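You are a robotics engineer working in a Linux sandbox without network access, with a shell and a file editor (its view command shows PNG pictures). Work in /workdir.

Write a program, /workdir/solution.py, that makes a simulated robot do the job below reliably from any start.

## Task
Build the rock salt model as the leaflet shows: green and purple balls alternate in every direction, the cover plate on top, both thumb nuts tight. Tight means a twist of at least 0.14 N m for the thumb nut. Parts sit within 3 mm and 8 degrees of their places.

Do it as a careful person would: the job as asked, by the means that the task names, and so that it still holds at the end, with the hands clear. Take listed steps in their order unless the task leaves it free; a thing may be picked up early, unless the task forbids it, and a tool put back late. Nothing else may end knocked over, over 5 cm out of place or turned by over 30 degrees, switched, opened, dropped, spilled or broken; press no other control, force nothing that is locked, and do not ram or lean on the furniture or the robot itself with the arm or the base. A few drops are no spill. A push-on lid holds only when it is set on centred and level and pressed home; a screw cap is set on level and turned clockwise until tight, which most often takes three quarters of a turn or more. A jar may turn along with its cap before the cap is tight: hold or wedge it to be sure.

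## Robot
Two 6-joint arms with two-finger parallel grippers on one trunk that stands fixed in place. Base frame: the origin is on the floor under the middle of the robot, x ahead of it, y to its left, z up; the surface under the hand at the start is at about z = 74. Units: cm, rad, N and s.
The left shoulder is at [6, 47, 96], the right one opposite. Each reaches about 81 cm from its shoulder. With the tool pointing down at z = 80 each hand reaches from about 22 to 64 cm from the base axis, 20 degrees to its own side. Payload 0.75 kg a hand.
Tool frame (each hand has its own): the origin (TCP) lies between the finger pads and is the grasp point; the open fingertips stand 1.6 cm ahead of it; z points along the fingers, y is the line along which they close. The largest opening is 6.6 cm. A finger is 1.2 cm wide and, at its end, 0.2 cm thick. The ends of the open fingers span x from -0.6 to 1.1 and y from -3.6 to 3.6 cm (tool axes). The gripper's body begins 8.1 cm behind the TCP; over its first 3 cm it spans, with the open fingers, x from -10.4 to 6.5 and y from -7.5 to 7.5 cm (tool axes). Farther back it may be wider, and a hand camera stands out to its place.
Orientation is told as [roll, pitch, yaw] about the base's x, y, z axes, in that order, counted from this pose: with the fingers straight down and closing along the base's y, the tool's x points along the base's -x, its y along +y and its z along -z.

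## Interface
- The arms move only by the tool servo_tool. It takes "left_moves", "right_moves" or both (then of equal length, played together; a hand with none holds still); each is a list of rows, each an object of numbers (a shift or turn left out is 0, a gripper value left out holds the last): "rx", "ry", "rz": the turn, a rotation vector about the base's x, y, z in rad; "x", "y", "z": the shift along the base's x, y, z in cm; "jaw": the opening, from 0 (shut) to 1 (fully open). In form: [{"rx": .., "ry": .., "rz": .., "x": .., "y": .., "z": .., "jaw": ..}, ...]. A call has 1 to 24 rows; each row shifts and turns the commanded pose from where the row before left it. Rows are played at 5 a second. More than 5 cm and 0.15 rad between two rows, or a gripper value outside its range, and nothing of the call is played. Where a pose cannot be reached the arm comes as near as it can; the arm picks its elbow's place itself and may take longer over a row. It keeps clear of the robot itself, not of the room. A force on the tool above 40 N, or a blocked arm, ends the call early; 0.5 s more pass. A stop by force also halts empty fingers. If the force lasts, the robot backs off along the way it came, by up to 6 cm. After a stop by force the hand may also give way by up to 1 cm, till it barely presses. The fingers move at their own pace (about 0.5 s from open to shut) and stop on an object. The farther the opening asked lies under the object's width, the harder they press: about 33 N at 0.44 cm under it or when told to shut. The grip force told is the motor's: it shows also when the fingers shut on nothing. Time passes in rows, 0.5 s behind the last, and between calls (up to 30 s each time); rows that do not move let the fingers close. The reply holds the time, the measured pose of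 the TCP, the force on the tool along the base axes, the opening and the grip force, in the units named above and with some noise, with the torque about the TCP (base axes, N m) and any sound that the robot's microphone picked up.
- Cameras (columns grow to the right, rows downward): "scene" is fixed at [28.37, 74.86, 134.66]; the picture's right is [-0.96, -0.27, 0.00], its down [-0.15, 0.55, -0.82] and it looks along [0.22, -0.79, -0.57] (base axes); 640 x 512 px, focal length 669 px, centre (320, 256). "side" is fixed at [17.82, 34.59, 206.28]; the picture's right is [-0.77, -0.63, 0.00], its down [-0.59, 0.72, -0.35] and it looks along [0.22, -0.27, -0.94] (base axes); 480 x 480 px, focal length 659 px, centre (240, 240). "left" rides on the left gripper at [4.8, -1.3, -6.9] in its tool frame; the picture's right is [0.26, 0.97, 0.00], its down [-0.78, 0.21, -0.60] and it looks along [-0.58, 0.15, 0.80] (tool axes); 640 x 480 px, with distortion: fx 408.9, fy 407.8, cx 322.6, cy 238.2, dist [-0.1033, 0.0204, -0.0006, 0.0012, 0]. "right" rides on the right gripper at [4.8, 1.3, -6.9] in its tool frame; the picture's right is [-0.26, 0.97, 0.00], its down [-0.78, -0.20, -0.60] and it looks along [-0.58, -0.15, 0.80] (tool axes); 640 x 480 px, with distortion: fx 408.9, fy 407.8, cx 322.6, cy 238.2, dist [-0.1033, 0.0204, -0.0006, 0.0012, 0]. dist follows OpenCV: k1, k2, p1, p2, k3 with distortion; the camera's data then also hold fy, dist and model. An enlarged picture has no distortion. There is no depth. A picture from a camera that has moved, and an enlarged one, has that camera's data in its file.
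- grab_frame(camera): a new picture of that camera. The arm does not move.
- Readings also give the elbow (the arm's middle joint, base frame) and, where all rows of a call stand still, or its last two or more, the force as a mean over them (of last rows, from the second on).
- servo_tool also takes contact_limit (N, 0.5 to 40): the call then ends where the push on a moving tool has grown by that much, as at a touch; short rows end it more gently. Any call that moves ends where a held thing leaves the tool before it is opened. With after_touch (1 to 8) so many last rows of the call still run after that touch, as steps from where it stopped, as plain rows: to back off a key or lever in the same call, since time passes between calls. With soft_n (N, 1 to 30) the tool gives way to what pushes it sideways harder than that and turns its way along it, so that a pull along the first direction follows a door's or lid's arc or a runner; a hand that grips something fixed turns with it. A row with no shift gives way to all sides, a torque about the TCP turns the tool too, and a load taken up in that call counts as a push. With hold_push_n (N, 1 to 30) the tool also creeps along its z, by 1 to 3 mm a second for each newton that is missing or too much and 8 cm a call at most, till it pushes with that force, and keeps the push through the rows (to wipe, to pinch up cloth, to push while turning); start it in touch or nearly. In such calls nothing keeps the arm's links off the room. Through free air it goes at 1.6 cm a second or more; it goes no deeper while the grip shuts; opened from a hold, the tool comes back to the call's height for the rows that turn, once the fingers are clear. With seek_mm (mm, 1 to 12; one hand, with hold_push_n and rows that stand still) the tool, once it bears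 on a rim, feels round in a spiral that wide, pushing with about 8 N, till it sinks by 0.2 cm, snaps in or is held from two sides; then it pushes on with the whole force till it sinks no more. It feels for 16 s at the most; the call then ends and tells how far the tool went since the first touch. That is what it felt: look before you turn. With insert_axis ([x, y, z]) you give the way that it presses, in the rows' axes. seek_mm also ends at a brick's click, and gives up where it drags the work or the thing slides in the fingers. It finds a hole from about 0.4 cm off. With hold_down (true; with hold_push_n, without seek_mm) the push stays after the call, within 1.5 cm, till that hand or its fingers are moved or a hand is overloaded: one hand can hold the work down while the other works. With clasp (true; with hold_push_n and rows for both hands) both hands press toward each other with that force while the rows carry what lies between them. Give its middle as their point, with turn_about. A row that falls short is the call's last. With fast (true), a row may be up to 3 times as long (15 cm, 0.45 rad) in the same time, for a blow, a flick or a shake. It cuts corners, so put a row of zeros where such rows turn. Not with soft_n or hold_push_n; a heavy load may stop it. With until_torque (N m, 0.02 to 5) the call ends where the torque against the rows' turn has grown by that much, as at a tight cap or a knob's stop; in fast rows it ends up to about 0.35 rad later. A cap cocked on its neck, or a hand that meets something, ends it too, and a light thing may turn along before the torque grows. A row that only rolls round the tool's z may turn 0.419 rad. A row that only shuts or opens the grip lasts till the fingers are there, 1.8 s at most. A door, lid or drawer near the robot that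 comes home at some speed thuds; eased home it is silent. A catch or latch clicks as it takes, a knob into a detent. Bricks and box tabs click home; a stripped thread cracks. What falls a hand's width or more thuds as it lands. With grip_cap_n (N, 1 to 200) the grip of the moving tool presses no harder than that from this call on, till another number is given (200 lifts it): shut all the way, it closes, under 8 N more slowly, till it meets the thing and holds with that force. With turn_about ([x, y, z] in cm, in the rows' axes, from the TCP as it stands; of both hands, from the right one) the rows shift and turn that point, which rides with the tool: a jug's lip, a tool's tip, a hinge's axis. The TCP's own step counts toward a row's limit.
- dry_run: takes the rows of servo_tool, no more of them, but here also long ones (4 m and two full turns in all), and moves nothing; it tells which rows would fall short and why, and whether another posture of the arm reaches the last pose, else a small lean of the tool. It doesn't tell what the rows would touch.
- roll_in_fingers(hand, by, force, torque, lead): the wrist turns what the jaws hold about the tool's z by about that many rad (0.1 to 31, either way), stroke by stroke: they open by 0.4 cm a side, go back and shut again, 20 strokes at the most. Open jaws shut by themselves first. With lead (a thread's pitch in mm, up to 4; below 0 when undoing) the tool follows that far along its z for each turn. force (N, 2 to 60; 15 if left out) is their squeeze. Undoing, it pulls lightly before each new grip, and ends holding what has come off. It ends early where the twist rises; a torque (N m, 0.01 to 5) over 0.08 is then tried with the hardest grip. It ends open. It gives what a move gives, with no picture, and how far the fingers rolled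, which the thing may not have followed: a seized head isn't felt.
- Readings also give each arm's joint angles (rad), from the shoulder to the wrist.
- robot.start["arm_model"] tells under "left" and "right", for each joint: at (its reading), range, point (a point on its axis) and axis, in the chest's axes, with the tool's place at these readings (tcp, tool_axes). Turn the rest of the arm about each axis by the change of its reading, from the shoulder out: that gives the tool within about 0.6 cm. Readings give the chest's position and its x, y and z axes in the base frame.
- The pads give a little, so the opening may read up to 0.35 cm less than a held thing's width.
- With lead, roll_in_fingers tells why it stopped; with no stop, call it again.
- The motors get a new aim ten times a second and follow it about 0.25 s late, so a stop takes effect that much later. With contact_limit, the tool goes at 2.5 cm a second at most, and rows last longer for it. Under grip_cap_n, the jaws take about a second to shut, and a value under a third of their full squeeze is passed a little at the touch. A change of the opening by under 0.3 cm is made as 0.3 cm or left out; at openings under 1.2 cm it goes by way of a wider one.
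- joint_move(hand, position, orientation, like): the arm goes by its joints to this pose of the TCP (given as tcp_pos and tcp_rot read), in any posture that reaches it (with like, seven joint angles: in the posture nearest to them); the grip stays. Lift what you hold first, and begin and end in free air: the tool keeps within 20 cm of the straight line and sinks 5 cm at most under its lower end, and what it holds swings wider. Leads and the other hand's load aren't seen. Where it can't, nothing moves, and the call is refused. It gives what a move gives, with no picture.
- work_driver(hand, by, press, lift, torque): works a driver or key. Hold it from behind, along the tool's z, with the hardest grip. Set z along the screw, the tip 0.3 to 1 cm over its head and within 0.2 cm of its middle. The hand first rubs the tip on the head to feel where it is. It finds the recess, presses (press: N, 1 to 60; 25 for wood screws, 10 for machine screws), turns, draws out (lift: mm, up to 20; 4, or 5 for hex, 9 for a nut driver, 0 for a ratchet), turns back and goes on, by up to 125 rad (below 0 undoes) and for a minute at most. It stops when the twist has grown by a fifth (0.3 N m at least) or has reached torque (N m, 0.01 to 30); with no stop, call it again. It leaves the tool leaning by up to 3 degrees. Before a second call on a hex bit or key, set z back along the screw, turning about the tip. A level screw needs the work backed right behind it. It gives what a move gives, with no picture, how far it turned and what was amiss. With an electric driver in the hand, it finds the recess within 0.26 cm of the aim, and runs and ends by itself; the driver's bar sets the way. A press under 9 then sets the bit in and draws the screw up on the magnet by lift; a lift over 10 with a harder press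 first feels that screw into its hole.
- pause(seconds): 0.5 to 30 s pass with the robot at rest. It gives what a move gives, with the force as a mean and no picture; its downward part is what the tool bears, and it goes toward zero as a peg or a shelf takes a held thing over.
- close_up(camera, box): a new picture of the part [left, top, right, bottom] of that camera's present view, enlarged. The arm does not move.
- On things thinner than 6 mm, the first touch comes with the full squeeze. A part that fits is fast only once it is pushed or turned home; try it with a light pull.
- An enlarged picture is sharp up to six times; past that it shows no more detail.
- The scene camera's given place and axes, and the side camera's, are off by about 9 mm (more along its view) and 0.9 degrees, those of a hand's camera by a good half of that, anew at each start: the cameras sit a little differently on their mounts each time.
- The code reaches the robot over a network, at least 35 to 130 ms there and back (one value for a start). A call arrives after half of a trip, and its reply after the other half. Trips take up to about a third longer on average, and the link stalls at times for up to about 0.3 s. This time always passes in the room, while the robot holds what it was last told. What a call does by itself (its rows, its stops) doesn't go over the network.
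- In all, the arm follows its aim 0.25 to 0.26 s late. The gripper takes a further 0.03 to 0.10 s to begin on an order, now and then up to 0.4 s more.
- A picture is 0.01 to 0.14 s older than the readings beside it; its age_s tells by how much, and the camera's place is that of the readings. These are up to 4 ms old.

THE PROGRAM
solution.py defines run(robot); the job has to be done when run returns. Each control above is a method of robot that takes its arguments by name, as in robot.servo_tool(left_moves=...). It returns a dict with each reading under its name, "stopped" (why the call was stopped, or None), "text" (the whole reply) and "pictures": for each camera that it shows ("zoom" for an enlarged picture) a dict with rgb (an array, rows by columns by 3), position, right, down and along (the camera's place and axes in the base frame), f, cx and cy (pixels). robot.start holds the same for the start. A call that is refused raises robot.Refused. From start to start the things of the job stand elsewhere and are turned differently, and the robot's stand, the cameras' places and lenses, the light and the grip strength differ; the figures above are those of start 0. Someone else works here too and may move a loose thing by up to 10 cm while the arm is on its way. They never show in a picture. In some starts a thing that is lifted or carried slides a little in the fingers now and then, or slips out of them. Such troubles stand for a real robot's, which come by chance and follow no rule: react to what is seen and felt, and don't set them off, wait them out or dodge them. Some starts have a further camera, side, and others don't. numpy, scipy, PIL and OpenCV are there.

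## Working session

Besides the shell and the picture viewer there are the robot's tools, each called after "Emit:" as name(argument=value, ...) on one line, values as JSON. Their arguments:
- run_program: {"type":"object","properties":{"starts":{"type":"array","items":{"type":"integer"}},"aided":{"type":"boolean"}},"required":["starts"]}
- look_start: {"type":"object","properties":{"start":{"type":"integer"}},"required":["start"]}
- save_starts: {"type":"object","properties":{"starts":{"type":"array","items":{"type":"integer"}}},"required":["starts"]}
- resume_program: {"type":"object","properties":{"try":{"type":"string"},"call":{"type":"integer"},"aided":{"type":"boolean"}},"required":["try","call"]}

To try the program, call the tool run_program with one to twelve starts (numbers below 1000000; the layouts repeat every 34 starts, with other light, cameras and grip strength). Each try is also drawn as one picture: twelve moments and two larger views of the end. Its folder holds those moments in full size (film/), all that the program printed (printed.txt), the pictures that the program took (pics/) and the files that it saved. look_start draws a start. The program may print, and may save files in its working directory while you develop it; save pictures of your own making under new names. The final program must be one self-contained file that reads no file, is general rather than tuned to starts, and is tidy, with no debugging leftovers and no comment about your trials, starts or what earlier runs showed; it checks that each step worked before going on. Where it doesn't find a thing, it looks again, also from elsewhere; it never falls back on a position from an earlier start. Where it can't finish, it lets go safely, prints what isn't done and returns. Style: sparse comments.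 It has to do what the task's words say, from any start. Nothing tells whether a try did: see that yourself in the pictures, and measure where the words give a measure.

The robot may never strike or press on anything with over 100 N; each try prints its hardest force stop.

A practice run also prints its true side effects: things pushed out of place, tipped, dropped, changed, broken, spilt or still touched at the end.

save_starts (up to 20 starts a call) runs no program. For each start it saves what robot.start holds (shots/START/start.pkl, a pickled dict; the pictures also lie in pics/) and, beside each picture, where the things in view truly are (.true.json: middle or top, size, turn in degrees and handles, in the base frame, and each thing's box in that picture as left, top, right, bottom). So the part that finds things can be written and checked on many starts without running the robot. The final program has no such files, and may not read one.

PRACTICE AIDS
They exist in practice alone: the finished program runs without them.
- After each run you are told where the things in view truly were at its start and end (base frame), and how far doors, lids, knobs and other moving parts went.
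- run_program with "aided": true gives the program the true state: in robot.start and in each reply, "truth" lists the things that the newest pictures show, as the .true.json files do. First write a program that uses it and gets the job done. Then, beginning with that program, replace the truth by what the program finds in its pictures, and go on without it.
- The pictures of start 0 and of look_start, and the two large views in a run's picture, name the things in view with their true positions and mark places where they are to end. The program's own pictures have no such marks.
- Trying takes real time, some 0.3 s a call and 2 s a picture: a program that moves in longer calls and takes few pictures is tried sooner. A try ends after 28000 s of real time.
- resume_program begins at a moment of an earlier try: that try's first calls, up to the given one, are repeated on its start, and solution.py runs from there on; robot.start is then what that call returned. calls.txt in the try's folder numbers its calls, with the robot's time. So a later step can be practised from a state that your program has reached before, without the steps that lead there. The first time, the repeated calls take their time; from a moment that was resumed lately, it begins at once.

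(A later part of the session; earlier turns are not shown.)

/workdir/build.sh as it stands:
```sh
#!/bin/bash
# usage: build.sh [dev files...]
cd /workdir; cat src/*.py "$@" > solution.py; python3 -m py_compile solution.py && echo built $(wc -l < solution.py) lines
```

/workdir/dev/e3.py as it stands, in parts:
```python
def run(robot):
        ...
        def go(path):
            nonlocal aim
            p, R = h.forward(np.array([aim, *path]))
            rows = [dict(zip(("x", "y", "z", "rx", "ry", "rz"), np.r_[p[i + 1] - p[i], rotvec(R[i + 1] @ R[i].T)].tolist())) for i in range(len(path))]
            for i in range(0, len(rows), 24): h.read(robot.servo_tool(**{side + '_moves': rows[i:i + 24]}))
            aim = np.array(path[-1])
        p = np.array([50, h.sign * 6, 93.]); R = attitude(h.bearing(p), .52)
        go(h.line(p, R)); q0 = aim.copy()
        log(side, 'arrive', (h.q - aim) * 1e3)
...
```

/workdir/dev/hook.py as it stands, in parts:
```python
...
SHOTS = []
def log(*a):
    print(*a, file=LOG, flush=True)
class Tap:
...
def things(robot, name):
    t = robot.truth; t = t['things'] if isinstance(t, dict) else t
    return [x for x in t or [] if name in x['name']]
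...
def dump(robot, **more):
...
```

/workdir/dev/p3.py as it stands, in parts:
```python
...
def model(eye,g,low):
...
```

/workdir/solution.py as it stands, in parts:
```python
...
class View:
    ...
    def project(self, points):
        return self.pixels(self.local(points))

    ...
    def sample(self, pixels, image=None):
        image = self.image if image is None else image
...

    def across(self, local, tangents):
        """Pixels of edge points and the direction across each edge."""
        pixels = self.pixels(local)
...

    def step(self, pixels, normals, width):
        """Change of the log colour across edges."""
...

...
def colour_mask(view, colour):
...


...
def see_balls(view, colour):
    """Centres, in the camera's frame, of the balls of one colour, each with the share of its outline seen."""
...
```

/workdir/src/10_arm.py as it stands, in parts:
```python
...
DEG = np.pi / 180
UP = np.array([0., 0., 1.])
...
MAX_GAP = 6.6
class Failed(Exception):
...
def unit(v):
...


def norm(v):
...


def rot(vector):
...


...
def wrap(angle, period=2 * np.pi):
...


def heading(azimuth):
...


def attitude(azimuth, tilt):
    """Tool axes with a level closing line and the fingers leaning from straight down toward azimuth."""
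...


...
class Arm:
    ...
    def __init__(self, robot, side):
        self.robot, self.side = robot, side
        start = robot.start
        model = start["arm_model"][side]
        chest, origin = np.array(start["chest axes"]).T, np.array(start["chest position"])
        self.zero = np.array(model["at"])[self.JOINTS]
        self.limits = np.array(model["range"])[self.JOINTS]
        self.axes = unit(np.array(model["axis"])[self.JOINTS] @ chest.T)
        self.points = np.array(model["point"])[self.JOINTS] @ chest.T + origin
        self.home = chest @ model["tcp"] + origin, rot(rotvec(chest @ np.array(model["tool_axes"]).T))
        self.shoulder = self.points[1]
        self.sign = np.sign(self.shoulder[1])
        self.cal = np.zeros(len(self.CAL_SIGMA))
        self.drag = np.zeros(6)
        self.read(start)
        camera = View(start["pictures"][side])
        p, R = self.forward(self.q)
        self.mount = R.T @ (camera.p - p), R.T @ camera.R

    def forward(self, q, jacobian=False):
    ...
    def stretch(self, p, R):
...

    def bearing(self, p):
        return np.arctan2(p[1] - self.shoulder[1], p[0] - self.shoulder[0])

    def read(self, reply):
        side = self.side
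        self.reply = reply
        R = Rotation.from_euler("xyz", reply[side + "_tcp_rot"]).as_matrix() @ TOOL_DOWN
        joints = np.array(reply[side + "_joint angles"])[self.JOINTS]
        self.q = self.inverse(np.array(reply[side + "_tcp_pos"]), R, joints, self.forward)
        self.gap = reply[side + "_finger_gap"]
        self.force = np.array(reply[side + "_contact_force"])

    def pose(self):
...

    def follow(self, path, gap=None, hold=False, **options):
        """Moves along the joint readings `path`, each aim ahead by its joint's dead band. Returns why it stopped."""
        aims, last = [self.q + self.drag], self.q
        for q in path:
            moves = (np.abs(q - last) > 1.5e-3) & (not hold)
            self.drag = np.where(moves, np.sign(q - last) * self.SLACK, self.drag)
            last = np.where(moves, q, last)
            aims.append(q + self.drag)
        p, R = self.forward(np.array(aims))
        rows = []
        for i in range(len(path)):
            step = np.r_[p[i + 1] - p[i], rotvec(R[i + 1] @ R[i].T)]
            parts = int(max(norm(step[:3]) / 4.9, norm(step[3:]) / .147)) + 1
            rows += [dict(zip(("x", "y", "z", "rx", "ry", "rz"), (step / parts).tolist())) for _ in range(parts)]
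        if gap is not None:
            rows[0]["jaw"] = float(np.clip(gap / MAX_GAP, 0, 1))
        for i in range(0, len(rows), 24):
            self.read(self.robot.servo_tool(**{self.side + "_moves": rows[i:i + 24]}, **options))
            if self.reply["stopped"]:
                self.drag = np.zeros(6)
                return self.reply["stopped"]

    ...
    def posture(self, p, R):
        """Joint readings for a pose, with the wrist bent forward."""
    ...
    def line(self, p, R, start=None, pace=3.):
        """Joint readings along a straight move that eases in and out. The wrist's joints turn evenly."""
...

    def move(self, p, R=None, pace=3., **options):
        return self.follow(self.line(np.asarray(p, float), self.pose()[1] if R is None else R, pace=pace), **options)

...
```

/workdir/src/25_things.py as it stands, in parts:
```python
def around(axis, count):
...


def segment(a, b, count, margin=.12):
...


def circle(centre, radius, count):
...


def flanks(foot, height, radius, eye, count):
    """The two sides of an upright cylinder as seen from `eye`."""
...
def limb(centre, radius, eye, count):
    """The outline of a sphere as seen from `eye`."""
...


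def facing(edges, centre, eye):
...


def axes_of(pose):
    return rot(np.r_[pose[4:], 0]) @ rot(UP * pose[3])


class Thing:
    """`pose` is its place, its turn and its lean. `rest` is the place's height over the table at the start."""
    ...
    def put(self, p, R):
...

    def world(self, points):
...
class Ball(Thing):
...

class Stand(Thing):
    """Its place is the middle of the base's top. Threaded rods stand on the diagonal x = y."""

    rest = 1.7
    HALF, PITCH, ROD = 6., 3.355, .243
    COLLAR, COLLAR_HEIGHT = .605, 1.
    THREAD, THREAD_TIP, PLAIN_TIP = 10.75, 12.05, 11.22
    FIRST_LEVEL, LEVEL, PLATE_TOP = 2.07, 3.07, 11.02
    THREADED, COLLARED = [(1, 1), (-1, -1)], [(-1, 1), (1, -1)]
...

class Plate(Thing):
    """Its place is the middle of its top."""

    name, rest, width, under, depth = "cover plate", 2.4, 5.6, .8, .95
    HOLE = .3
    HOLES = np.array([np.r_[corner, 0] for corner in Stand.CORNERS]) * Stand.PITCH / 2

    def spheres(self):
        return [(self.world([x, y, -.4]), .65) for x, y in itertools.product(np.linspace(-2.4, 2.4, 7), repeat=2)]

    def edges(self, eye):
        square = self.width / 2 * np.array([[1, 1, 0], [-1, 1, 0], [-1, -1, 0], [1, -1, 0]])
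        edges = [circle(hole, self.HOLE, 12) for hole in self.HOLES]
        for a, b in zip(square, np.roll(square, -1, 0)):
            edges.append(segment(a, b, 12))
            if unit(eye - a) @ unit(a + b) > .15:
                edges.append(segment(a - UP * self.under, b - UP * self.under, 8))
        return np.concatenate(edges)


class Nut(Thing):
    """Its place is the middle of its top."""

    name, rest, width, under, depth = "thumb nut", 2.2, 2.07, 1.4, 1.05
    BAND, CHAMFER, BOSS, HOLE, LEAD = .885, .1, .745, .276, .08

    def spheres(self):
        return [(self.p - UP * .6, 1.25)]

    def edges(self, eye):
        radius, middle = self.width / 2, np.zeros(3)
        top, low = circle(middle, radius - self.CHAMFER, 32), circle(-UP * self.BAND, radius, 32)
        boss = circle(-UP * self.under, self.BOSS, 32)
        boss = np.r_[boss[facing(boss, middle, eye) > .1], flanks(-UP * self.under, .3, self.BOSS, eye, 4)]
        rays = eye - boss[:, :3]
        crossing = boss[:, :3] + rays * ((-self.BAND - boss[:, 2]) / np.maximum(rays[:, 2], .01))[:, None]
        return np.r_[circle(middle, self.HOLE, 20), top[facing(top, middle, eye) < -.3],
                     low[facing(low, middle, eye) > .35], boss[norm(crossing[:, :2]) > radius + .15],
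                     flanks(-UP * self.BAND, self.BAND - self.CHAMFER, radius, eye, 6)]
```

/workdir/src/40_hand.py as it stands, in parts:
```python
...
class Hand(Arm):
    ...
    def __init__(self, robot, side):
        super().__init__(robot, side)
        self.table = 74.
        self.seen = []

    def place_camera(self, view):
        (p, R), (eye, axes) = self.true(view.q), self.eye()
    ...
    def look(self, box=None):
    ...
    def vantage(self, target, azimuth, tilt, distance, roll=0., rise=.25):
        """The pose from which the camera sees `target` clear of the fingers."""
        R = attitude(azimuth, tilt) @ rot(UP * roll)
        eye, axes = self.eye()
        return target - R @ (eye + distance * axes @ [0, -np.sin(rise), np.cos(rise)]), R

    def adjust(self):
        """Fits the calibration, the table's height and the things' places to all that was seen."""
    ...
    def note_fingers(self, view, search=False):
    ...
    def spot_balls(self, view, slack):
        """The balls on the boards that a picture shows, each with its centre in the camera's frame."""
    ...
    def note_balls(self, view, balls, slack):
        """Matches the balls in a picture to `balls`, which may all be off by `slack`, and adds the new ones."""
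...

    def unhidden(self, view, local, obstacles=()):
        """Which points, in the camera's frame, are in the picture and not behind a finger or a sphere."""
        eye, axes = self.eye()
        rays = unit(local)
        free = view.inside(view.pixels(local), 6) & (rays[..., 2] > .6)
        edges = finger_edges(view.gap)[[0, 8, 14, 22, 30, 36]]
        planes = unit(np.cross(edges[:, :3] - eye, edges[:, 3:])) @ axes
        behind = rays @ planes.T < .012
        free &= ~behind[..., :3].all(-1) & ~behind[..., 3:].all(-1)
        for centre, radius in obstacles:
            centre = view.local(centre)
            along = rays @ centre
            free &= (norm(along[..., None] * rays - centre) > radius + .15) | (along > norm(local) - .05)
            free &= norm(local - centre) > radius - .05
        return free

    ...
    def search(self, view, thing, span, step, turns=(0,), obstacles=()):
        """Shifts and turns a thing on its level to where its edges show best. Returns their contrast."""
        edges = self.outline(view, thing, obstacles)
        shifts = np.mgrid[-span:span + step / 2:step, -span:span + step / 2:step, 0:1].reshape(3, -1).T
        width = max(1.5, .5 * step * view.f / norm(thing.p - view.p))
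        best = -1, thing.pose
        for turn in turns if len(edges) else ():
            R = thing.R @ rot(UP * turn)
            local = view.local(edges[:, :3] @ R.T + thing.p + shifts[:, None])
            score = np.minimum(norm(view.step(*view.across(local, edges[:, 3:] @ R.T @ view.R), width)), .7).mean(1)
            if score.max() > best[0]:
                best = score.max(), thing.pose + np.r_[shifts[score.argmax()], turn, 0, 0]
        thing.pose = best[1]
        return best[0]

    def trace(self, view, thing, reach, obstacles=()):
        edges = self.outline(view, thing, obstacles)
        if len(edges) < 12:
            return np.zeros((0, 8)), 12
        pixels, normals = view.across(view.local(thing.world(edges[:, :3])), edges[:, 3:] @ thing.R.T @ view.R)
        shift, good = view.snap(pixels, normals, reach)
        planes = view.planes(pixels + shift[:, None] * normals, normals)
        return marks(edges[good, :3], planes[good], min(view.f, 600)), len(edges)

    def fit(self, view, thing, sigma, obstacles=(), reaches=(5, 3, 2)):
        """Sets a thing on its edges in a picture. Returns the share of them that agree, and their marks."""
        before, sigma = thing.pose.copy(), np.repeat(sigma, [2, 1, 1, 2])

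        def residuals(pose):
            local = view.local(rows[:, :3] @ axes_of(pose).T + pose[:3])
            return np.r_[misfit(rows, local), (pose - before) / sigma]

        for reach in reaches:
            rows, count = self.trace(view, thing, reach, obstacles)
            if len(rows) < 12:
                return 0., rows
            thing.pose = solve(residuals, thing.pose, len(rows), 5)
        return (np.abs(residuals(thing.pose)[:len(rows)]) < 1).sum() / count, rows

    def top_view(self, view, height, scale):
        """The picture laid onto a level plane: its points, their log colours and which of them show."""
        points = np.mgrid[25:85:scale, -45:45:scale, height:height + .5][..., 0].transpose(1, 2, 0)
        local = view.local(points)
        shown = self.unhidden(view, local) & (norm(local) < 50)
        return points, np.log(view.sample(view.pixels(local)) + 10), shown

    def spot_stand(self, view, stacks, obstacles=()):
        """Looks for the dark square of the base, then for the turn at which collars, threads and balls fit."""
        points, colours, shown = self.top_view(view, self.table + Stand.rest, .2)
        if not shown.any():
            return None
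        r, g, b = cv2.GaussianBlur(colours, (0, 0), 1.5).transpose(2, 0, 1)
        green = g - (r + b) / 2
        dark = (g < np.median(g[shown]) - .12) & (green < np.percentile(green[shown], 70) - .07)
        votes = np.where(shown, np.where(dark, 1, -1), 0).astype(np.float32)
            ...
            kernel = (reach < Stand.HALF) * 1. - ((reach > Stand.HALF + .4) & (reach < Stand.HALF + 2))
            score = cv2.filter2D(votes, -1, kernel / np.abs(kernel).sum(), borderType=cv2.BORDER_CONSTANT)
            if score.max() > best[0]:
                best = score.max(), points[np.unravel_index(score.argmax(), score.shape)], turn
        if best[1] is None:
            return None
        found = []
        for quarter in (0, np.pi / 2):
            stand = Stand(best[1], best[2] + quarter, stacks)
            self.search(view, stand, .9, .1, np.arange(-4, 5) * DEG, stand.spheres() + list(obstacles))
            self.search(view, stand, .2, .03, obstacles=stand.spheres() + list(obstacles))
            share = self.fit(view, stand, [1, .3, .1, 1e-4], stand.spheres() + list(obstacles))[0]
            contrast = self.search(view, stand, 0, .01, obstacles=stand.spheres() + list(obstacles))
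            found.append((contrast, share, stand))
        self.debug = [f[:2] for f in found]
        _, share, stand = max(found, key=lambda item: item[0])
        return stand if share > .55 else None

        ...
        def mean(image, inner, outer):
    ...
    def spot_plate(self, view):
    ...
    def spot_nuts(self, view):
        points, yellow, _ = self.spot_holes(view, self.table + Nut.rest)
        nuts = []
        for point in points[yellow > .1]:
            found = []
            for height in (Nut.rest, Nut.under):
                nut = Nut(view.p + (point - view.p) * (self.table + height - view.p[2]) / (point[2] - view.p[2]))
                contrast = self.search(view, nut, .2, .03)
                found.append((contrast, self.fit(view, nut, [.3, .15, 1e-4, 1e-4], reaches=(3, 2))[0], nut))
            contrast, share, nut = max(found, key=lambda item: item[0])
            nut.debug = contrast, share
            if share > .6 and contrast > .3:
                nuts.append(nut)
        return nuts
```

```bash
cd /workdir; python3 - <<'E'
s=open('src/10_arm.py').read()
s=s.replace('''        self.read(start)
        camera''','''        self.read(start)
        self.goal = self.q
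        camera''')
a=s.index('    def follow('); b=s.index('        p, R = self.forward(np.array(aims))')
s=s[:a]+'''    def learn(self, share):
        """Has the next move make up for this share of the last one's miss."""
        self.goal = self.goal + share * (self.q - self.goal)

    def follow(self, path, gap=None, hold=False, learn=1.):
        """Moves along the joint readings `path`, each aim ahead by its joint's dead band. Returns why it stopped."""
        self.learn(learn)
        aims, last = [self.goal + self.drag], self.goal
        for q in path:
            moves = (np.abs(q - last) > 1.5e-3) & (not hold)
            self.drag = np.where(moves, np.sign(q - last) * self.SLACK, self.drag)
            last = np.where(moves, q, last)
            aims.append(q + self.drag)
        self.goal = path[-1]
'''+s[b:]
s=s.replace('''rows[i:i + 24]}, **options))
            if self.reply["stopped"]:
                self.drag = np.zeros(6)
''','''rows[i:i + 24]}))
            if self.reply["stopped"]:
                self.goal, self.drag = self.q, np.zeros(6)
''')
s=s.replace('''        self.force = np.array(reply[side + "_contact_force"])
''','''        self.twist = reply[side + "_ft_torque"][2]
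''')
s=s.replace('''    def bearing(self, p):''','''    def within_reach(self, p, R):
        while self.stretch(p, R) > 58:
            p = p + .3 * unit(self.shoulder - p + 20 * R[:, 2])
        return p

    def bearing(self, p):''')
a=s.index('    def move(')
s=s[:a]+'''    def move(self, p, R=None, pace=3.):
        R = self.pose()[1] if R is None else R
        return self.follow(self.line(self.within_reach(p, R), R, pace=pace))

    def line_up(self, grip, goal, R, tolerance, tries=8):
        """Brings the tool's point `grip` to `goal`, every joint arriving the way it goes on when the tool sinks."""
        q = self.posture(goal - R @ grip, R)
        way = np.where(self.posture(goal - R @ grip - UP, R) - q > -1e-3, 1, -1)
        for attempt in range(tries):
            self.follow([q - way * self.RUN_UP * share for share in (1, 1, 1, .6, .25, 0)], learn=(1, .8, .5)[min(attempt, 2)])
            p, axes = self.pose()
            if norm((p + axes @ grip - goal) * [1, 1, .4]) < tolerance:
                break

    def sink(self, depth, pace=.6):
        p, R = self.pose()
        return self.follow(self.line(p - UP * depth, R, pace=pace), hold=True)
'''
open('src/10_arm.py','w').write(s)

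s=open('src/25_things.py').read()
s=s.replace('''def axes_of(''','''def visible(eye, points, spheres):
    rays, distance = unit(points - eye), norm(points - eye)
    free = np.ones(distance.shape, bool)
    for centre, radius in spheres:
        along = rays @ (centre - eye)
        free &= (norm(eye + along[..., None] * rays - centre) > radius + .15) | (along > distance - .05)
        free &= norm(points - centre) > radius - .05
    return free


def axes_of(''')
a=s.index('class Stand('); b=s.index('class Plate(')
s=s[:a]+'''class Progress:
    """What is on the stand: the balls' colours on each rod, the plate, and the nuts' heights over the plate."""

    def __init__(self):
        self.stacks = {corner: [] for corner in Stand.CORNERS}
        self.covered = False
        self.nuts = {}


class Stand(Thing):
    """Its place is the middle of the base's top. Threaded rods stand on the diagonal x = y."""

    rest = 1.7
    HALF, PITCH, ROD = 6., 3.355, .243
    COLLAR, COLLAR_HEIGHT = .605, 1.
    THREAD, THREAD_TIP, PLAIN_TIP = 10.75, 12.05, 11.22
    FIRST_LEVEL, LEVEL, PLATE_TOP = 2.07, 3.07, 11.02
    THREADED, COLLARED = [(1, 1), (-1, -1)], [(-1, 1), (1, -1)]
    CORNERS = THREADED + COLLARED

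    def __init__(self, place, turn, progress):
        super().__init__(place, turn)
        self.progress = progress

    def rod(self, corner, height=0.):
        return np.r_[np.array(corner) * self.PITCH / 2, height]

    def tip(self, corner):
        return self.rod(corner, self.PLAIN_TIP if corner in self.COLLARED else self.THREAD_TIP)

    def balls(self):
        return [(self.rod(corner, self.FIRST_LEVEL + level * self.LEVEL), Ball.RADIUS[colour])
                for corner, stack in self.progress.stacks.items() for level, colour in enumerate(stack)]

    def edges(self, eye):
        square = self.HALF * np.array([[1, 1, 0], [-1, 1, 0], [-1, -1, 0], [1, -1, 0]])
        edges = [segment(a, b, 10) for a, b in zip(square, np.roll(square, -1, 0)) if (eye - a) @ (a + b) < 0]
        edges += [limb(centre, radius, eye, 14) for centre, radius in self.balls()]
        for corner in self.CORNERS:
            foot = self.rod(corner)
            edges.append(flanks(foot + UP * 2, self.THREAD - 2, self.ROD, eye, 14))
            if corner in self.THREADED:
                rim = circle(foot + UP * self.THREAD, self.ROD, 16)
                edges.append(rim[facing(rim, foot, eye) > .6])
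            else:
                rim = circle(foot + UP * self.COLLAR_HEIGHT, self.COLLAR, 16)
                edges.append(rim[facing(rim, foot, eye) > -.7])
        edges = np.concatenate(edges)
        edges = edges[visible(eye, edges[:, :3], self.balls())]
        if self.progress.covered:
            plate = Plate(UP * self.PLATE_TOP)
            edges = np.r_[edges[visible(eye, edges[:, :3], plate.spheres())],
                          plate.edges(eye - plate.p) + np.r_[plate.p, 0, 0, 0]]
        for corner, height in self.progress.nuts.items():
            edges = edges[visible(eye, edges[:, :3], Nut(self.rod(corner, self.PLATE_TOP + height)).spheres())]
        return edges


'''+s[b:]
open('src/25_things.py','w').write(s)

s=open('src/40_hand.py').read()
s=s.replace('''def unhidden(self, view, local, obstacles=()):
        """Which points, in the camera's frame, are in the picture and not behind a finger or a sphere."""''','''def unhidden(self, view, local):
        """Which points, in the camera's frame, are in the picture and not behind a finger."""''')
a=s.index('        free &= ~behind[..., :3]'); b=s.index('    def trace(')
s=s[:a]+'''        return free & ~behind[..., :3].all(-1) & ~behind[..., 3:].all(-1)

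    def outline(self, view, thing):
        edges = thing.edges((view.p - thing.p) @ thing.R)
        points = thing.world(edges[:, :3])
        spheres = self.load.spheres() if self.load and self.load is not thing else []
        return edges[self.unhidden(view, view.local(points)) & visible(view.p, points, spheres)]

    def search(self, view, thing, span, step, turns=(0,), axes=np.eye(3)):
        """Shifts a thing along two axes and turns it about the third to where its edges show best.

        Returns their contrast.
        """
        edges = self.outline(view, thing)
        shifts = np.mgrid[-span:span + step / 2:step, -span:span + step / 2:step, 0:1].reshape(3, -1).T @ axes.T
        width = max(1.5, .5 * step * view.f / norm(thing.p - view.p))
        best = 0, thing.p, thing.R
        for turn in turns if len(edges) else ():
            R = rot(axes[:, 2] * turn) @ thing.R
            local = view.local(edges[:, :3] @ R.T + thing.p + shifts[:, None])
            score = np.minimum(norm(view.step(*view.across(local, edges[:, 3:] @ R.T @ view.R), width)), .7).mean(1)
            if score.max() > best[0]:
                best = score.max(), thing.p + shifts[score.argmax()], R
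        thing.put(*best[1:])
        return best[0]

'''+s[b:]
s=s.replace("def trace(self, view, thing, reach, obstacles=()):","def trace(self, view, thing, reach):").replace("self.outline(view, thing, obstacles)","self.outline(view, thing)")
s=s.replace("def fit(self, view, thing, sigma, obstacles=(), reaches","def fit(self, view, thing, sigma, reaches").replace("self.trace(view, thing, reach, obstacles)","self.trace(view, thing, reach)")
s=s.replace("def spot_stand(self, view, stacks, obstacles=()):","def spot_stand(self, view, progress):")
a=s.index('            stand = Stand(best[1]'); b=s.index('        _, share, stand = max(found')
s=s[:a]+'''            stand = Stand(best[1], best[2] + quarter, progress)
            self.search(view, stand, .9, .1, np.arange(-4, 5) * DEG)
            self.search(view, stand, .2, .03)
            share = self.fit(view, stand, [1, .3, .1, 1e-4])[0]
            found.append((self.search(view, stand, 0, .01), share, stand))
'''+s[b:]
s=s.replace("            nut.debug = contrast, share\n","")
s=s.replace("        self.seen = []\n","        self.seen = []\n        self.load = None\n")
s=s.replace('''        return target - R @ (eye + distance * axes @ [0, -np.sin(rise), np.cos(rise)]), R''','''        return target - R @ (eye + distance * axes @ [0, -np.sin(rise), np.cos(rise)]), R''')
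s=s.replace('''    def top_view(''','''    def sight(self, view, thing, span, sigma, turns=(0,), axes=np.eye(3)):
        """Corrects the pose of a thing that is about where it was. Returns whether it is."""
        before = thing.pose.copy()
        share = self.fit(view, thing, sigma)[0]
        if share < .8:
            near, thing.pose = thing.pose, before.copy()
            self.search(view, thing, span, span / 10, turns, axes)
            self.search(view, thing, span / 8, span / 40, axes=axes)
            other = self.fit(view, thing, sigma)[0]
            if other < share + .08:
                thing.pose = near
            share = max(share, other)
        self.share = share
        if share < .55:
            thing.pose = before
        return share >= .55

    def top_view(''')
open('src/40_hand.py','w').write(s)
E
cat > src/50_job.py <<'E'


class Worker(Hand):
    """A hand that finds, fetches and fits the parts."""

    TIP = np.array([.815, 0, 1.555])  # the fingertips' lowest corner in the tool frame
    BODY = np.array(list(itertools.product((-10.4, -2, 2, 6.5), np.linspace(-7.5, 7.5, 7), (-8.1, -11, -15, -20))))
    CRUISE = 18.5
    CARRY_FORCE, SPIN_FORCE, FULL_FORCE = 20, 10, 200
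    TURN_TILT = 43 * DEG
    TIGHT = .14

    def __init__(self, robot, side, progress):
        super().__init__(robot, side)
        self.progress = progress
        self.balls, self.stand = [], None
        self.board = self.pose()[0]
        self.grip = self.origin = None

    def travel(self, p, R, gap=None, height=CRUISE):
        """Goes up, across and down."""
        level, (at, axes) = self.table + height, self.pose()
        stops = [(np.r_[at[:2], level], axes)] * int(at[2] < level - 1)
        stops += [(np.r_[p[:2], max(p[2], level)], R)] + [(p, R)] * int(p[2] < level)
        path = [self.q]
        for place, axes in stops:
            path += self.line(self.within_reach(place, axes), axes, path[-1], 3.5)
        return self.follow(path[1:], gap)

    def observe(self, target, tilt, distance, swing=0, roll=0, height=CRUISE):
        p, R = self.vantage(target, self.bearing(target) + swing * DEG, tilt * DEG, distance, roll * DEG)
        self.travel(np.r_[p[:2], max(p[2], self.table + height)], R, height=height)
        return self.look()

    def park(self):
        azimuth = self.bearing(self.board)
        self.travel(np.r_[(self.board - 6 * heading(azimuth))[:2], self.table + self.CRUISE], attitude(azimuth, .45))

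    def scan(self, spot, first=None):
        """Looks over the table within reach till `spot` finds something in a picture."""
        places = [self.shoulder + reach * heading(-self.sign * inward * DEG)
                  for reach, inward in itertools.product((62, 45), (42, 20, 62, 0))]
        for place in [first] * (first is not None) + places:
            found = spot(self.observe(np.r_[place[:2], self.table + 2], 12, 27))
            if found:
                return found

    def survey(self):
        """Calibrates the arm and its camera on the balls of its side and on the stand."""
        self.cal, self.table, self.seen, self.balls = np.zeros_like(self.cal), 74., [], []

        def own(balls):
            return [ball for ball in balls if ball.p[1] * self.sign > 0]

        def spot(view):
            return own(ball for ball, _ in self.spot_balls(self.place_camera(view), 5))

        view = self.look()
        self.note_fingers(view, search=True)
        self.adjust()
        near, balls = spot(view) or self.scan(spot), []
        if not near:
            raise Failed(f"the {self.side} hand sees no balls on its side")
        for i, (swing, tilt, roll, distance) in enumerate([(0, 5, 0, 27), (-25, 15, -25, 24), (35, 30, 0, 22),
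                                                           (20, 5, 25, 21), (45, 28, -20, 19), (-35, 30, 25, 22)]):
            self.board = np.r_[np.mean([ball.p[:2] for ball in near], 0), self.table + 3]
            view = self.observe(self.board, tilt, distance, self.sign * swing, roll, 11 if i else self.CRUISE)
            self.note_fingers(view)
            self.note_balls(view, balls, 4 if i < 3 else 2)
            self.adjust()
            near = own(balls) or near
        self.balls = own(balls)
        self.find_stand()
        for swing, tilt, distance, height in [(0, 15, 25, 3), (-25, 25, 20, 5), (0, 32, 14, 9),
                                              (-45, 40, 13, 10), (40, 40, 13, 10)]:
            view = self.observe(self.stand.p + UP * height, tilt, distance, swing, height=16.5)
            self.search(view, self.stand, .6, .05)
            share, rows = self.fit(view, self.stand, [1, .1, .1, 1e-4])
            if share < .55:
                return False
            self.seen.append((view.q, self.stand, rows))
            misfit = self.adjust()
        self.misfit = misfit
        return misfit < .4

    def find_stand(self):
        def spot(view):
            return self.spot_stand(view, self.progress)

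        stand = self.stand
        for _ in range(3):
            stand = self.scan(spot, stand and stand.p)
            closer = stand and spot(self.observe(stand.p + UP * 4, 15, 25))
            if closer:
                self.stand = closer
                return
        raise Failed(f"the {self.side} hand doesn't find the stand")

    def sight_stand(self, view):
        return self.sight(view, self.stand, .6, [.2, .05, .02, 1e-4], np.arange(-4, 5, 2) * DEG)

    def find_ball(self, colour):
        def spot(view):
            self.balls = [ball for ball, _ in self.spot_balls(view, .6) if norm(ball.p - self.shoulder) < 72]
            return [ball for ball in self.balls if ball.colour == colour]

        balls = [ball for ball in self.balls if ball.colour == colour] or self.scan(spot, self.board)
        if not balls:
            raise Failed(f"no {colour} ball is found")
        ball = min(balls, key=lambda ball: norm(ball.p - self.shoulder))
        self.balls.remove(ball)
        return ball

    def find_part(self, kind):
        def spot(view):
            parts = [self.spot_plate(view)] if kind is Plate else self.spot_nuts(view)
            return [part for part in parts if part and part.p[2] < self.table + 4]

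        parts = self.scan(spot, self.origin and self.origin[0])
        return parts and min(parts, key=lambda part: norm(part.p - self.shoulder))

    def locate(self, view, thing):
        """Corrects the place of a loose part. Returns whether it is about where it was."""
        if not isinstance(thing, Ball):
            return self.sight(view, thing, 1.5, [.3, .1, .05, 1e-4], np.arange(-9, 10, 3) * DEG)
        rays = [view.R @ centre for centre, _ in see_balls(view, thing.colour)]
        rays = [ray for ray in rays if norm(view.p + ray - thing.p) < 2.5]
        if rays:
            thing.pose[:3] = view.p + rays[0] * (thing.p[2] - view.p[2]) / rays[0][2]
        return bool(rays)

    def strain(self, p, R):
        """How awkward a pose is: near the arm's full stretch, near a straight wrist, or close to the model."""
        q, body = self.posture(p, R), self.BODY @ R.T + p
        low = body[body[:, 2] < self.table + 16]
        crowding = 7 - norm(low[:, :2] - self.stand.p[:2]).min(initial=7)
        return (10 * max(0, .33 - q[4]) + max(0, abs(q[3]) - 1.8) + max(0, self.stretch(p, R) - 56.3) ** 2
                + 3 * crowding)

    def plan(self, thing, corner):
        """Tool axes for taking a part and for fitting it. They lean alike, so the part stays level."""
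        place, tip = thing.p - UP * thing.depth, self.stand.world(self.stand.tip(corner)) + UP * 2
        quarters = np.arange(-1, 2) * np.pi / 2
        if isinstance(thing, Plate):
            takes, fits = (wrap(item.pose[3], np.pi / 2) + quarters for item in (thing, self.stand))
        else:
            takes, fits = np.arange(-70, 71, 10) * DEG, [self.bearing(tip)]
        # Parts are reached over the emptied peg board, where there is room for the gripper's body.
        best = 0 if isinstance(thing, Ball) else np.arctan2(*(thing.p - self.board)[1::-1])
        plans = []
        for tilt in np.arange(24, 47, 2) * DEG:
            take = min((self.strain(place - attitude(a, tilt) @ self.TIP, attitude(a, tilt)) + .5 * abs(a - best), a)
                       for a in takes)
            fit = min((self.strain(tip - attitude(a, tilt) @ self.TIP, attitude(a, tilt)), a) for a in fits)
            plans.append((take[0] + fit[0] + tilt, attitude(take[1], tilt), attitude(fit[1], tilt)))
        return min(plans, key=lambda plan: plan[0])[1:]

    def holding(self):
        return abs(self.gap + .12 - self.load.width) < .3

    def pick(self, thing, R):
        def goal(height):
            return np.r_[thing.p[:2], max(thing.p[2] - thing.depth, self.table + .3) + height]

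        opening = min(thing.width + 1.5, MAX_GAP)
        self.travel(goal(4.5) - R @ self.TIP, R, opening)
        for _ in range(3):
            turn = thing.pose[3]
            if not self.locate(self.look(), thing):
                return False
            if isinstance(thing, Plate):
                R = rot(UP * wrap(thing.pose[3] - turn, np.pi / 2)) @ R
            self.move(goal(2.5) - R @ self.TIP, R, 1.5)
            self.line_up(self.TIP, goal(2.5), R, .15)
            self.sink(2.5, 1.)
            there = self.locate(self.look(), thing)
            p, axes = self.pose()
            self.miss = p + axes @ self.TIP - goal(0)
            if there and norm(p + axes @ self.TIP - goal(0)) < .4:
                self.jaws(0, self.CARRY_FORCE)
                self.load, self.origin = thing, (p, axes)
                self.grip = axes.T @ (thing.p - p) * [1, 0, 1], axes.T @ thing.R
                if self.holding():
                    self.move(p + UP * 3, R, 1.2)
                    return True
                self.load = None
                self.jaws(opening)
            self.move(goal(4.5) - R @ self.TIP, R)
        return False

    def sight_load(self, view):
        """Measures how the load lies in the fingers. Returns whether it is still there."""
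        load, (p, R) = self.load, self.pose()
        load.put(p + R @ self.grip[0], R @ self.grip[1])
        if not self.holding():
            return False
        if isinstance(load, Ball):
            for centre, _ in see_balls(view, load.colour):
                if norm(view.p + view.R @ centre - load.p) < 1.5:
                    load.pose[:3] = view.p + view.R @ centre
        else:
            if isinstance(load, Nut):
                u, v = view.project(load.p - UP * .6)
                view = self.look((u - 100, v - 75, u + 100, v + 75))
            self.sight(view, load, .8, [.15, .15, .03, .03], np.arange(-20, 21, 4) * DEG, R[:, [2, 0, 1]])
        self.grip = R.T @ (load.p - p), R.T @ load.R
        return True

    def entry(self, corner, R):
        """Where the load meets the rod's tip, and the tool axes near `R` that set it level and square."""
        pose = Thing(np.zeros(3))
        pose.put(np.zeros(3), R @ self.grip[1])
        square = wrap(self.stand.pose[3] - pose.pose[3], np.pi / 2) if isinstance(self.load, Plate) else 0
        return (self.stand.world(self.stand.tip(corner)) + UP * self.load.under,
                rot(UP * square) @ rot(-np.r_[pose.pose[4:], 0]) @ R)

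    def thread(self, corner, R):
        """Sets the load on its rod, or the plate on all four, and lets go. Returns False if it slips out."""
        load, approach = self.load, True
        for _ in range(10):
            entry, R = self.entry(corner, R)
            if approach:
                back = 4 * isinstance(load, Plate) * unit(R[:, 2] * [1, 1, 0])
                self.travel(entry + UP * (4 if back.any() else 1.5) - back - R @ self.grip[0], R)
                view = self.look()
                if not self.sight_load(view):
                    return False
                if not self.sight_stand(view):
                    self.find_stand()
                    continue
                entry, R = self.entry(corner, R)
                self.move(entry + UP * 1.5 - R @ self.grip[0], R, 1.5)
            self.move(entry + UP * .6 - R @ self.grip[0], R, 1.)
            self.line_up(self.grip[0], entry + UP * .6, R, .12 if isinstance(load, Ball) else .08)
            view = self.look()
            if not self.sight_load(view):
                return False
            approach = not self.sight_stand(view)
            entry = self.entry(corner, R)[0]
            self.miss = load.p - entry
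            if approach or norm((load.p - entry)[:2]) > (.2 if isinstance(load, Ball) else .13):
                continue
            room = Nut.FREE if isinstance(load, Nut) else 1.
            self.sink(load.p[2] - entry[2] + room + .2, .4)
            if not self.sight_load(self.look()):
                return False
            self.miss = load.p - entry
            if load.p[2] < entry[2] - .55 * room and norm((load.p - entry)[:2]) < .4:
                if not isinstance(load, Nut):
                    self.sink(load.p[2] - self.stand.p[2] - (10.3 if isinstance(load, Ball) else Stand.PLATE_TOP))
                self.release()
                return True
            self.move(self.pose()[0] + UP * 2.5, R, 1.)
        raise Failed(f"the {load.name} doesn't go onto the stand")

    def release(self):
        self.jaws(self.load.width + (.8 if isinstance(self.load, Ball) else 1.5))
        self.load = None
        p, R = self.pose()
        self.move(p + UP * 4 - R[:, 2], R, 2.)

    def put_back(self):
        if self.load and self.holding():
            p, R = self.origin
            self.travel(p + UP * 2.5, R)
            self.line_up(np.zeros(3), p + UP * 2.5, R, .12)
            self.sink(2.4)
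            self.release()

    def confirm(self, corner):
        """Whether the last ball on this rod shows at its seat."""
        stack = self.progress.stacks[corner]
        seat = self.stand.rod(corner, Stand.FIRST_LEVEL + (len(stack) - 1) * Stand.LEVEL)
        for swing in (0, 30, -30):
            view = self.observe(self.stand.p + UP * 5, 24, 22, swing)
            if not self.sight_stand(view):
                self.find_stand()
                continue
            eye, radius = (view.p - self.stand.p) @ self.stand.R, Ball.RADIUS[stack[-1]]
            toward = unit(eye - seat)
            points = seat + radius * np.concatenate([np.cos(a) * toward + np.sin(a) * around(toward, 16)
                                                     for a in (.3, .6, .9)])
            points = points[visible(eye, points, [ball for ball in self.stand.balls() if norm(ball[0] - seat) > .1])]
            local = view.local(self.stand.world(points))
            pixels = view.pixels(local[self.unhidden(view, local)])
            if len(pixels) > 10:
                self.cover = view.sample(pixels, colour_mask(view, stack[-1]).astype(np.float32)).mean()
                if self.cover > .6:
                    return True
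        return False

    def add(self, thing, corner):
        take, fit = self.plan(thing, corner)
        done = self.pick(thing, take) and self.thread(corner, fit)
        self.load = None
        return done

    def add_ball(self, colour, corner):
        for _ in range(5):
            if self.add(self.find_ball(colour), corner):
                self.progress.stacks[corner].append(colour)
                if self.confirm(corner):
                    return
                self.progress.stacks[corner].pop()
            self.balls = []
        raise Failed(f"a {colour} ball isn't on its rod")

    def add_plate(self):
        for _ in range(4):
            plate = self.find_part(Plate)
            if plate and self.add(plate, (0, 0)):
                self.progress.covered = True
                if any(self.sight_stand(self.observe(self.stand.p + UP * Stand.PLATE_TOP, 35, 13, swing))
                       for swing in (0, 25)):
                    return
                self.progress.covered = False
        raise Failed("the cover plate isn't on the stand")

    def add_nut(self, corner):
        for _ in range(4):
            nut = self.find_part(Nut)
            if nut and self.add(nut, corner):
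                self.progress.nuts[corner] = Stand.THREAD_TIP - Stand.PLATE_TOP + Nut.under - Nut.FREE
                return
        raise Failed("a thumb nut isn't on its rod")

    def nut_grip(self, corner):
        return self.stand.world(self.stand.rod(corner, Stand.PLATE_TOP + self.progress.nuts[corner] - .95))

    def sweep(self, corner):
        """The azimuths from which this hand can hold a nut, clear of the other one."""
        grip = self.nut_grip(corner)
        others = [unit(self.nut_grip(other) - grip) for other in self.progress.nuts if other != corner]
        return [a for a in self.bearing(grip) + np.arange(-45, 46, 3) * DEG
                if self.stretch(grip - attitude(a, self.TURN_TILT) @ self.TIP, attitude(a, self.TURN_TILT)) < 57.3
                and all(heading(a) @ other > -.5 for other in others)]

    def arc(self, grip, start, end, step):
        azimuths = np.linspace(start, end, int(abs(end - start) / step) + 2)[1:]
        return [self.posture(grip - R @ self.TIP, R) for R in (attitude(a, self.TURN_TILT) for a in azimuths)]

    def sight_nut(self, view, corner):
        """Measures a nut's height over the plate. Returns whether the stand and the nut are where they were."""
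        if not self.sight_stand(view):
            return False
        nut = Nut(self.stand.world(self.stand.rod(corner, Stand.PLATE_TOP + self.progress.nuts[corner])))
        if not self.sight(view, nut, .4, [.02, .1, 1e-4, 1e-4], axes=np.eye(3)[:, [2, 0, 1]]):
            return False
        self.progress.nuts[corner] = nut.p[2] - self.stand.p[2] - Stand.PLATE_TOP
        return True

    def straddle(self, corner):
        """Sets the open fingers round a nut, at the start of the sweep."""
        for _ in range(3):
            R = attitude(max(self.sweep(corner)), self.TURN_TILT)
            self.travel(self.nut_grip(corner) + UP * 2 - R @ self.TIP, R, Nut.width + 2)
            if self.sight_nut(self.look(), corner):
                self.line_up(self.TIP, self.nut_grip(corner) + UP * 2, R, .15)
                self.sink(1.9)
                return
            self.find_stand()
        raise Failed("a thumb nut isn't seen on its rod")

    def tighten(self, corner):
        """Turns a nut clockwise by swinging the leaning hand round its axis: lightly at first, then with full grip.

        The fingers slip before the thread can strip. The twist is told against that of the free-running strokes.
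        """
        self.straddle(corner)
        free, tight = [], 0
        for _ in range(90):
            sweep, grip = self.sweep(corner), self.nut_grip(corner)
            start, end, at = max(sweep), min(sweep), np.arctan2(*self.pose()[1][1::-1, 2])
            self.follow(self.arc(grip, at, start + 6 * DEG, 8 * DEG) + self.arc(grip, start + 6 * DEG, start, 3 * DEG),
                        learn=0)
            if not self.sight_nut(self.look(), corner):
                self.straddle(corner)
                continue
            self.learn(.6)
            (p, R), grip = self.pose(), self.nut_grip(corner)
            self.miss = p + R @ self.TIP - grip
            if norm(p + R @ self.TIP - grip) > .35:
                continue
            seated = self.progress.nuts[corner] < Nut.under + .06 or tight > 0
            self.jaws(0, self.FULL_FORCE if seated and len(free) > 2 else self.SPIN_FORCE)
            if abs(self.gap + .05 - Nut.width) < .25 and not self.follow(self.arc(grip, start, end, 6 * DEG), learn=0):
                if seated and len(free) > 2:
                    tight += self.twist - np.median(free) > self.TIGHT
                else:
                    free.append(self.twist)
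            self.jaws(Nut.width + 2)
            if tight == 2:
                p, R = self.pose()
                self.move(p + UP * 4, R, 2.)
                return
        raise Failed("a thumb nut isn't tight")


def build(hands, progress):
    for hand in hands:
        if not any(hand.survey() for _ in range(3)):
            raise Failed(f"the {hand.side} hand can't make sense of its pictures")
        hand.park()
    left, right = hands
    if abs(wrap(left.stand.pose[3] - right.stand.pose[3])) > np.pi / 2:
        right.stand.pose[3] += np.pi
    for corners, colour in [(Stand.COLLARED, "purple"), (Stand.THREADED, "green"), (Stand.THREADED, "purple"),
                            (Stand.COLLARED, "green"), (Stand.COLLARED, "purple"), (Stand.THREADED, "green")]:
        for hand, corner in zip(hands, sorted(corners, key=lambda c: -left.stand.world(left.stand.rod(c))[1])):
            hand.add_ball(colour, corner)
            hand.park()
    right.add_plate()
    for corner in sorted(Stand.THREADED, key=lambda c: -norm(right.stand.world(right.stand.rod(c)) - right.shoulder)):
        right.add_nut(corner)
        turner = max(hands, key=lambda hand: len(hand.sweep(corner)) + 2 * (hand is right))
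        if turner is not right:
            right.park()
        turner.tighten(corner)
        turner.park()


def run(robot):
    progress = Progress()
    hands = [Worker(robot, side, progress) for side in ("left", "right")]
    try:
        build(hands, progress)
        print("The rock salt model is built.")
    except (Failed, robot.Refused) as trouble:
        print(f"Not finished: {trouble}.")
        for hand in hands:
            hand.put_back()
            hand.park()
E
sed -i 's/    BAND, CHAMFER, BOSS, HOLE, LEAD = .885, .1, .745, .276, .08/    BAND, CHAMFER, BOSS, HOLE = .885, .1, .745, .276\n    FREE = .55  # how far it drops onto a rod before the thread takes/' src/25_things.py
cat > dev/full.py <<'E'

def tt(robot, name, p):
    ts = things(robot, name)
    if not ts: return ''
    t = min(ts, key=lambda t: norm(t['centre'] - p))
    return 'T%s y%d t%d' % (t['centre'], t['yaw'], t['tilt'])
def spy(name, before=None, after=None):
    old = getattr(Worker, name)
    def new(self, *a, **k):
        if before: log('#%d' % self.robot.n, self.side[0], name, before(self, *a, **k))
        tag = getattr(self, 'tag', ''); self.tag = name
        r = old(self, *a, **k)
        self.tag = tag
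        if after:
            s = after(self, r, *a, **k)
            if s is not None: log('  #%d' % self.robot.n, self.side[0], name, s)
        return r
    setattr(Worker, name, new)
def azt(R): return '(%d,%d)' % (np.arctan2(R[1, 2], R[0, 2]) / DEG, np.arccos(-R[2, 2]) / DEG)
def kind(t): return t.name.split()[-1] if hasattr(t, 'name') else 'stand'
spy('survey', after=lambda s, r: (r, len(s.balls), '%.2f' % getattr(s, 'misfit', -1), s.cal[:9] / DEG, '%.2f' % s.table, s.stand.pose[:4]))
spy('scan', lambda s, *a: '')
spy('find_stand', after=lambda s, r: s.stand.pose[:4])
spy('plan', after=lambda s, r, t, c: '%s %s %s %s %s' % (t.name, c, t.p, azt(r[0]), azt(r[1])))
spy('locate', after=lambda s, r, v, t: '%s %s %s' % (r, t.p, tt(s.robot, kind(t), t.p)))
spy('pick', after=lambda s, r, t, R: '%s %s gap %.2f' % (r, getattr(s, 'miss', ''), s.gap))
spy('sight_load', after=lambda s, r, v: '%s grip %s lean %s q %.2f gap %.2f at %s %s' % (r, s.grip[0], s.load.pose[4:] / DEG, getattr(s, 'share', 0), s.gap, (s.load.p - s.stand.p) @ s.stand.R, tt(s.robot, kind(s.load), s.load.p)))
spy('sight_stand', after=lambda s, r, v: None if s.tag == 'sight_nut' and r else '%s q %.2f %s' % (r, s.share, s.stand.pose[:4]))
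spy('thread', after=lambda s, r, *a: (r, s.miss))
spy('confirm', after=lambda s, r, *a: (r, getattr(s, 'cover', None)))
spy('sight_nut', after=lambda s, r, v, c: '%s q %.2f h %.3f miss %s twist %.2f %s %s | %s' % (r, s.share, s.progress.nuts[c], s.pose()[0] + s.pose()[1] @ s.TIP - s.nut_grip(c), getattr(s, 'lasttw', 0), getattr(s, 'lastgrip', 0), tt(s.robot, 'nut', s.nut_grip(c)), tt(s.robot, 'plate', s.nut_grip(c))))
spy('tighten', lambda s, c: (c, len(s.sweep(c))), lambda s, r, c: (s.lasttw, s.lastgrip, tt(s.robot, 'nut', s.nut_grip(c))))
_jaws = Worker.jaws
def jaws(self, gap, force=None):
    if gap > 0: self.lasttw = self.twist; self.lastgrip = self.reply[self.side + '_grip_force']
    return _jaws(self, gap, force)
Worker.jaws = jaws
_run = run
def run(robot):
    robot = Tap(robot)
    try: _run(robot)
    finally: dump(robot); log('END', robot.n, robot.time, len(SHOTS))
E
./build.sh dev/hook.py dev/full.py; python3 -m pyflakes solution.py 2>/dev/null | head
```

```text
built 1365 lines
```

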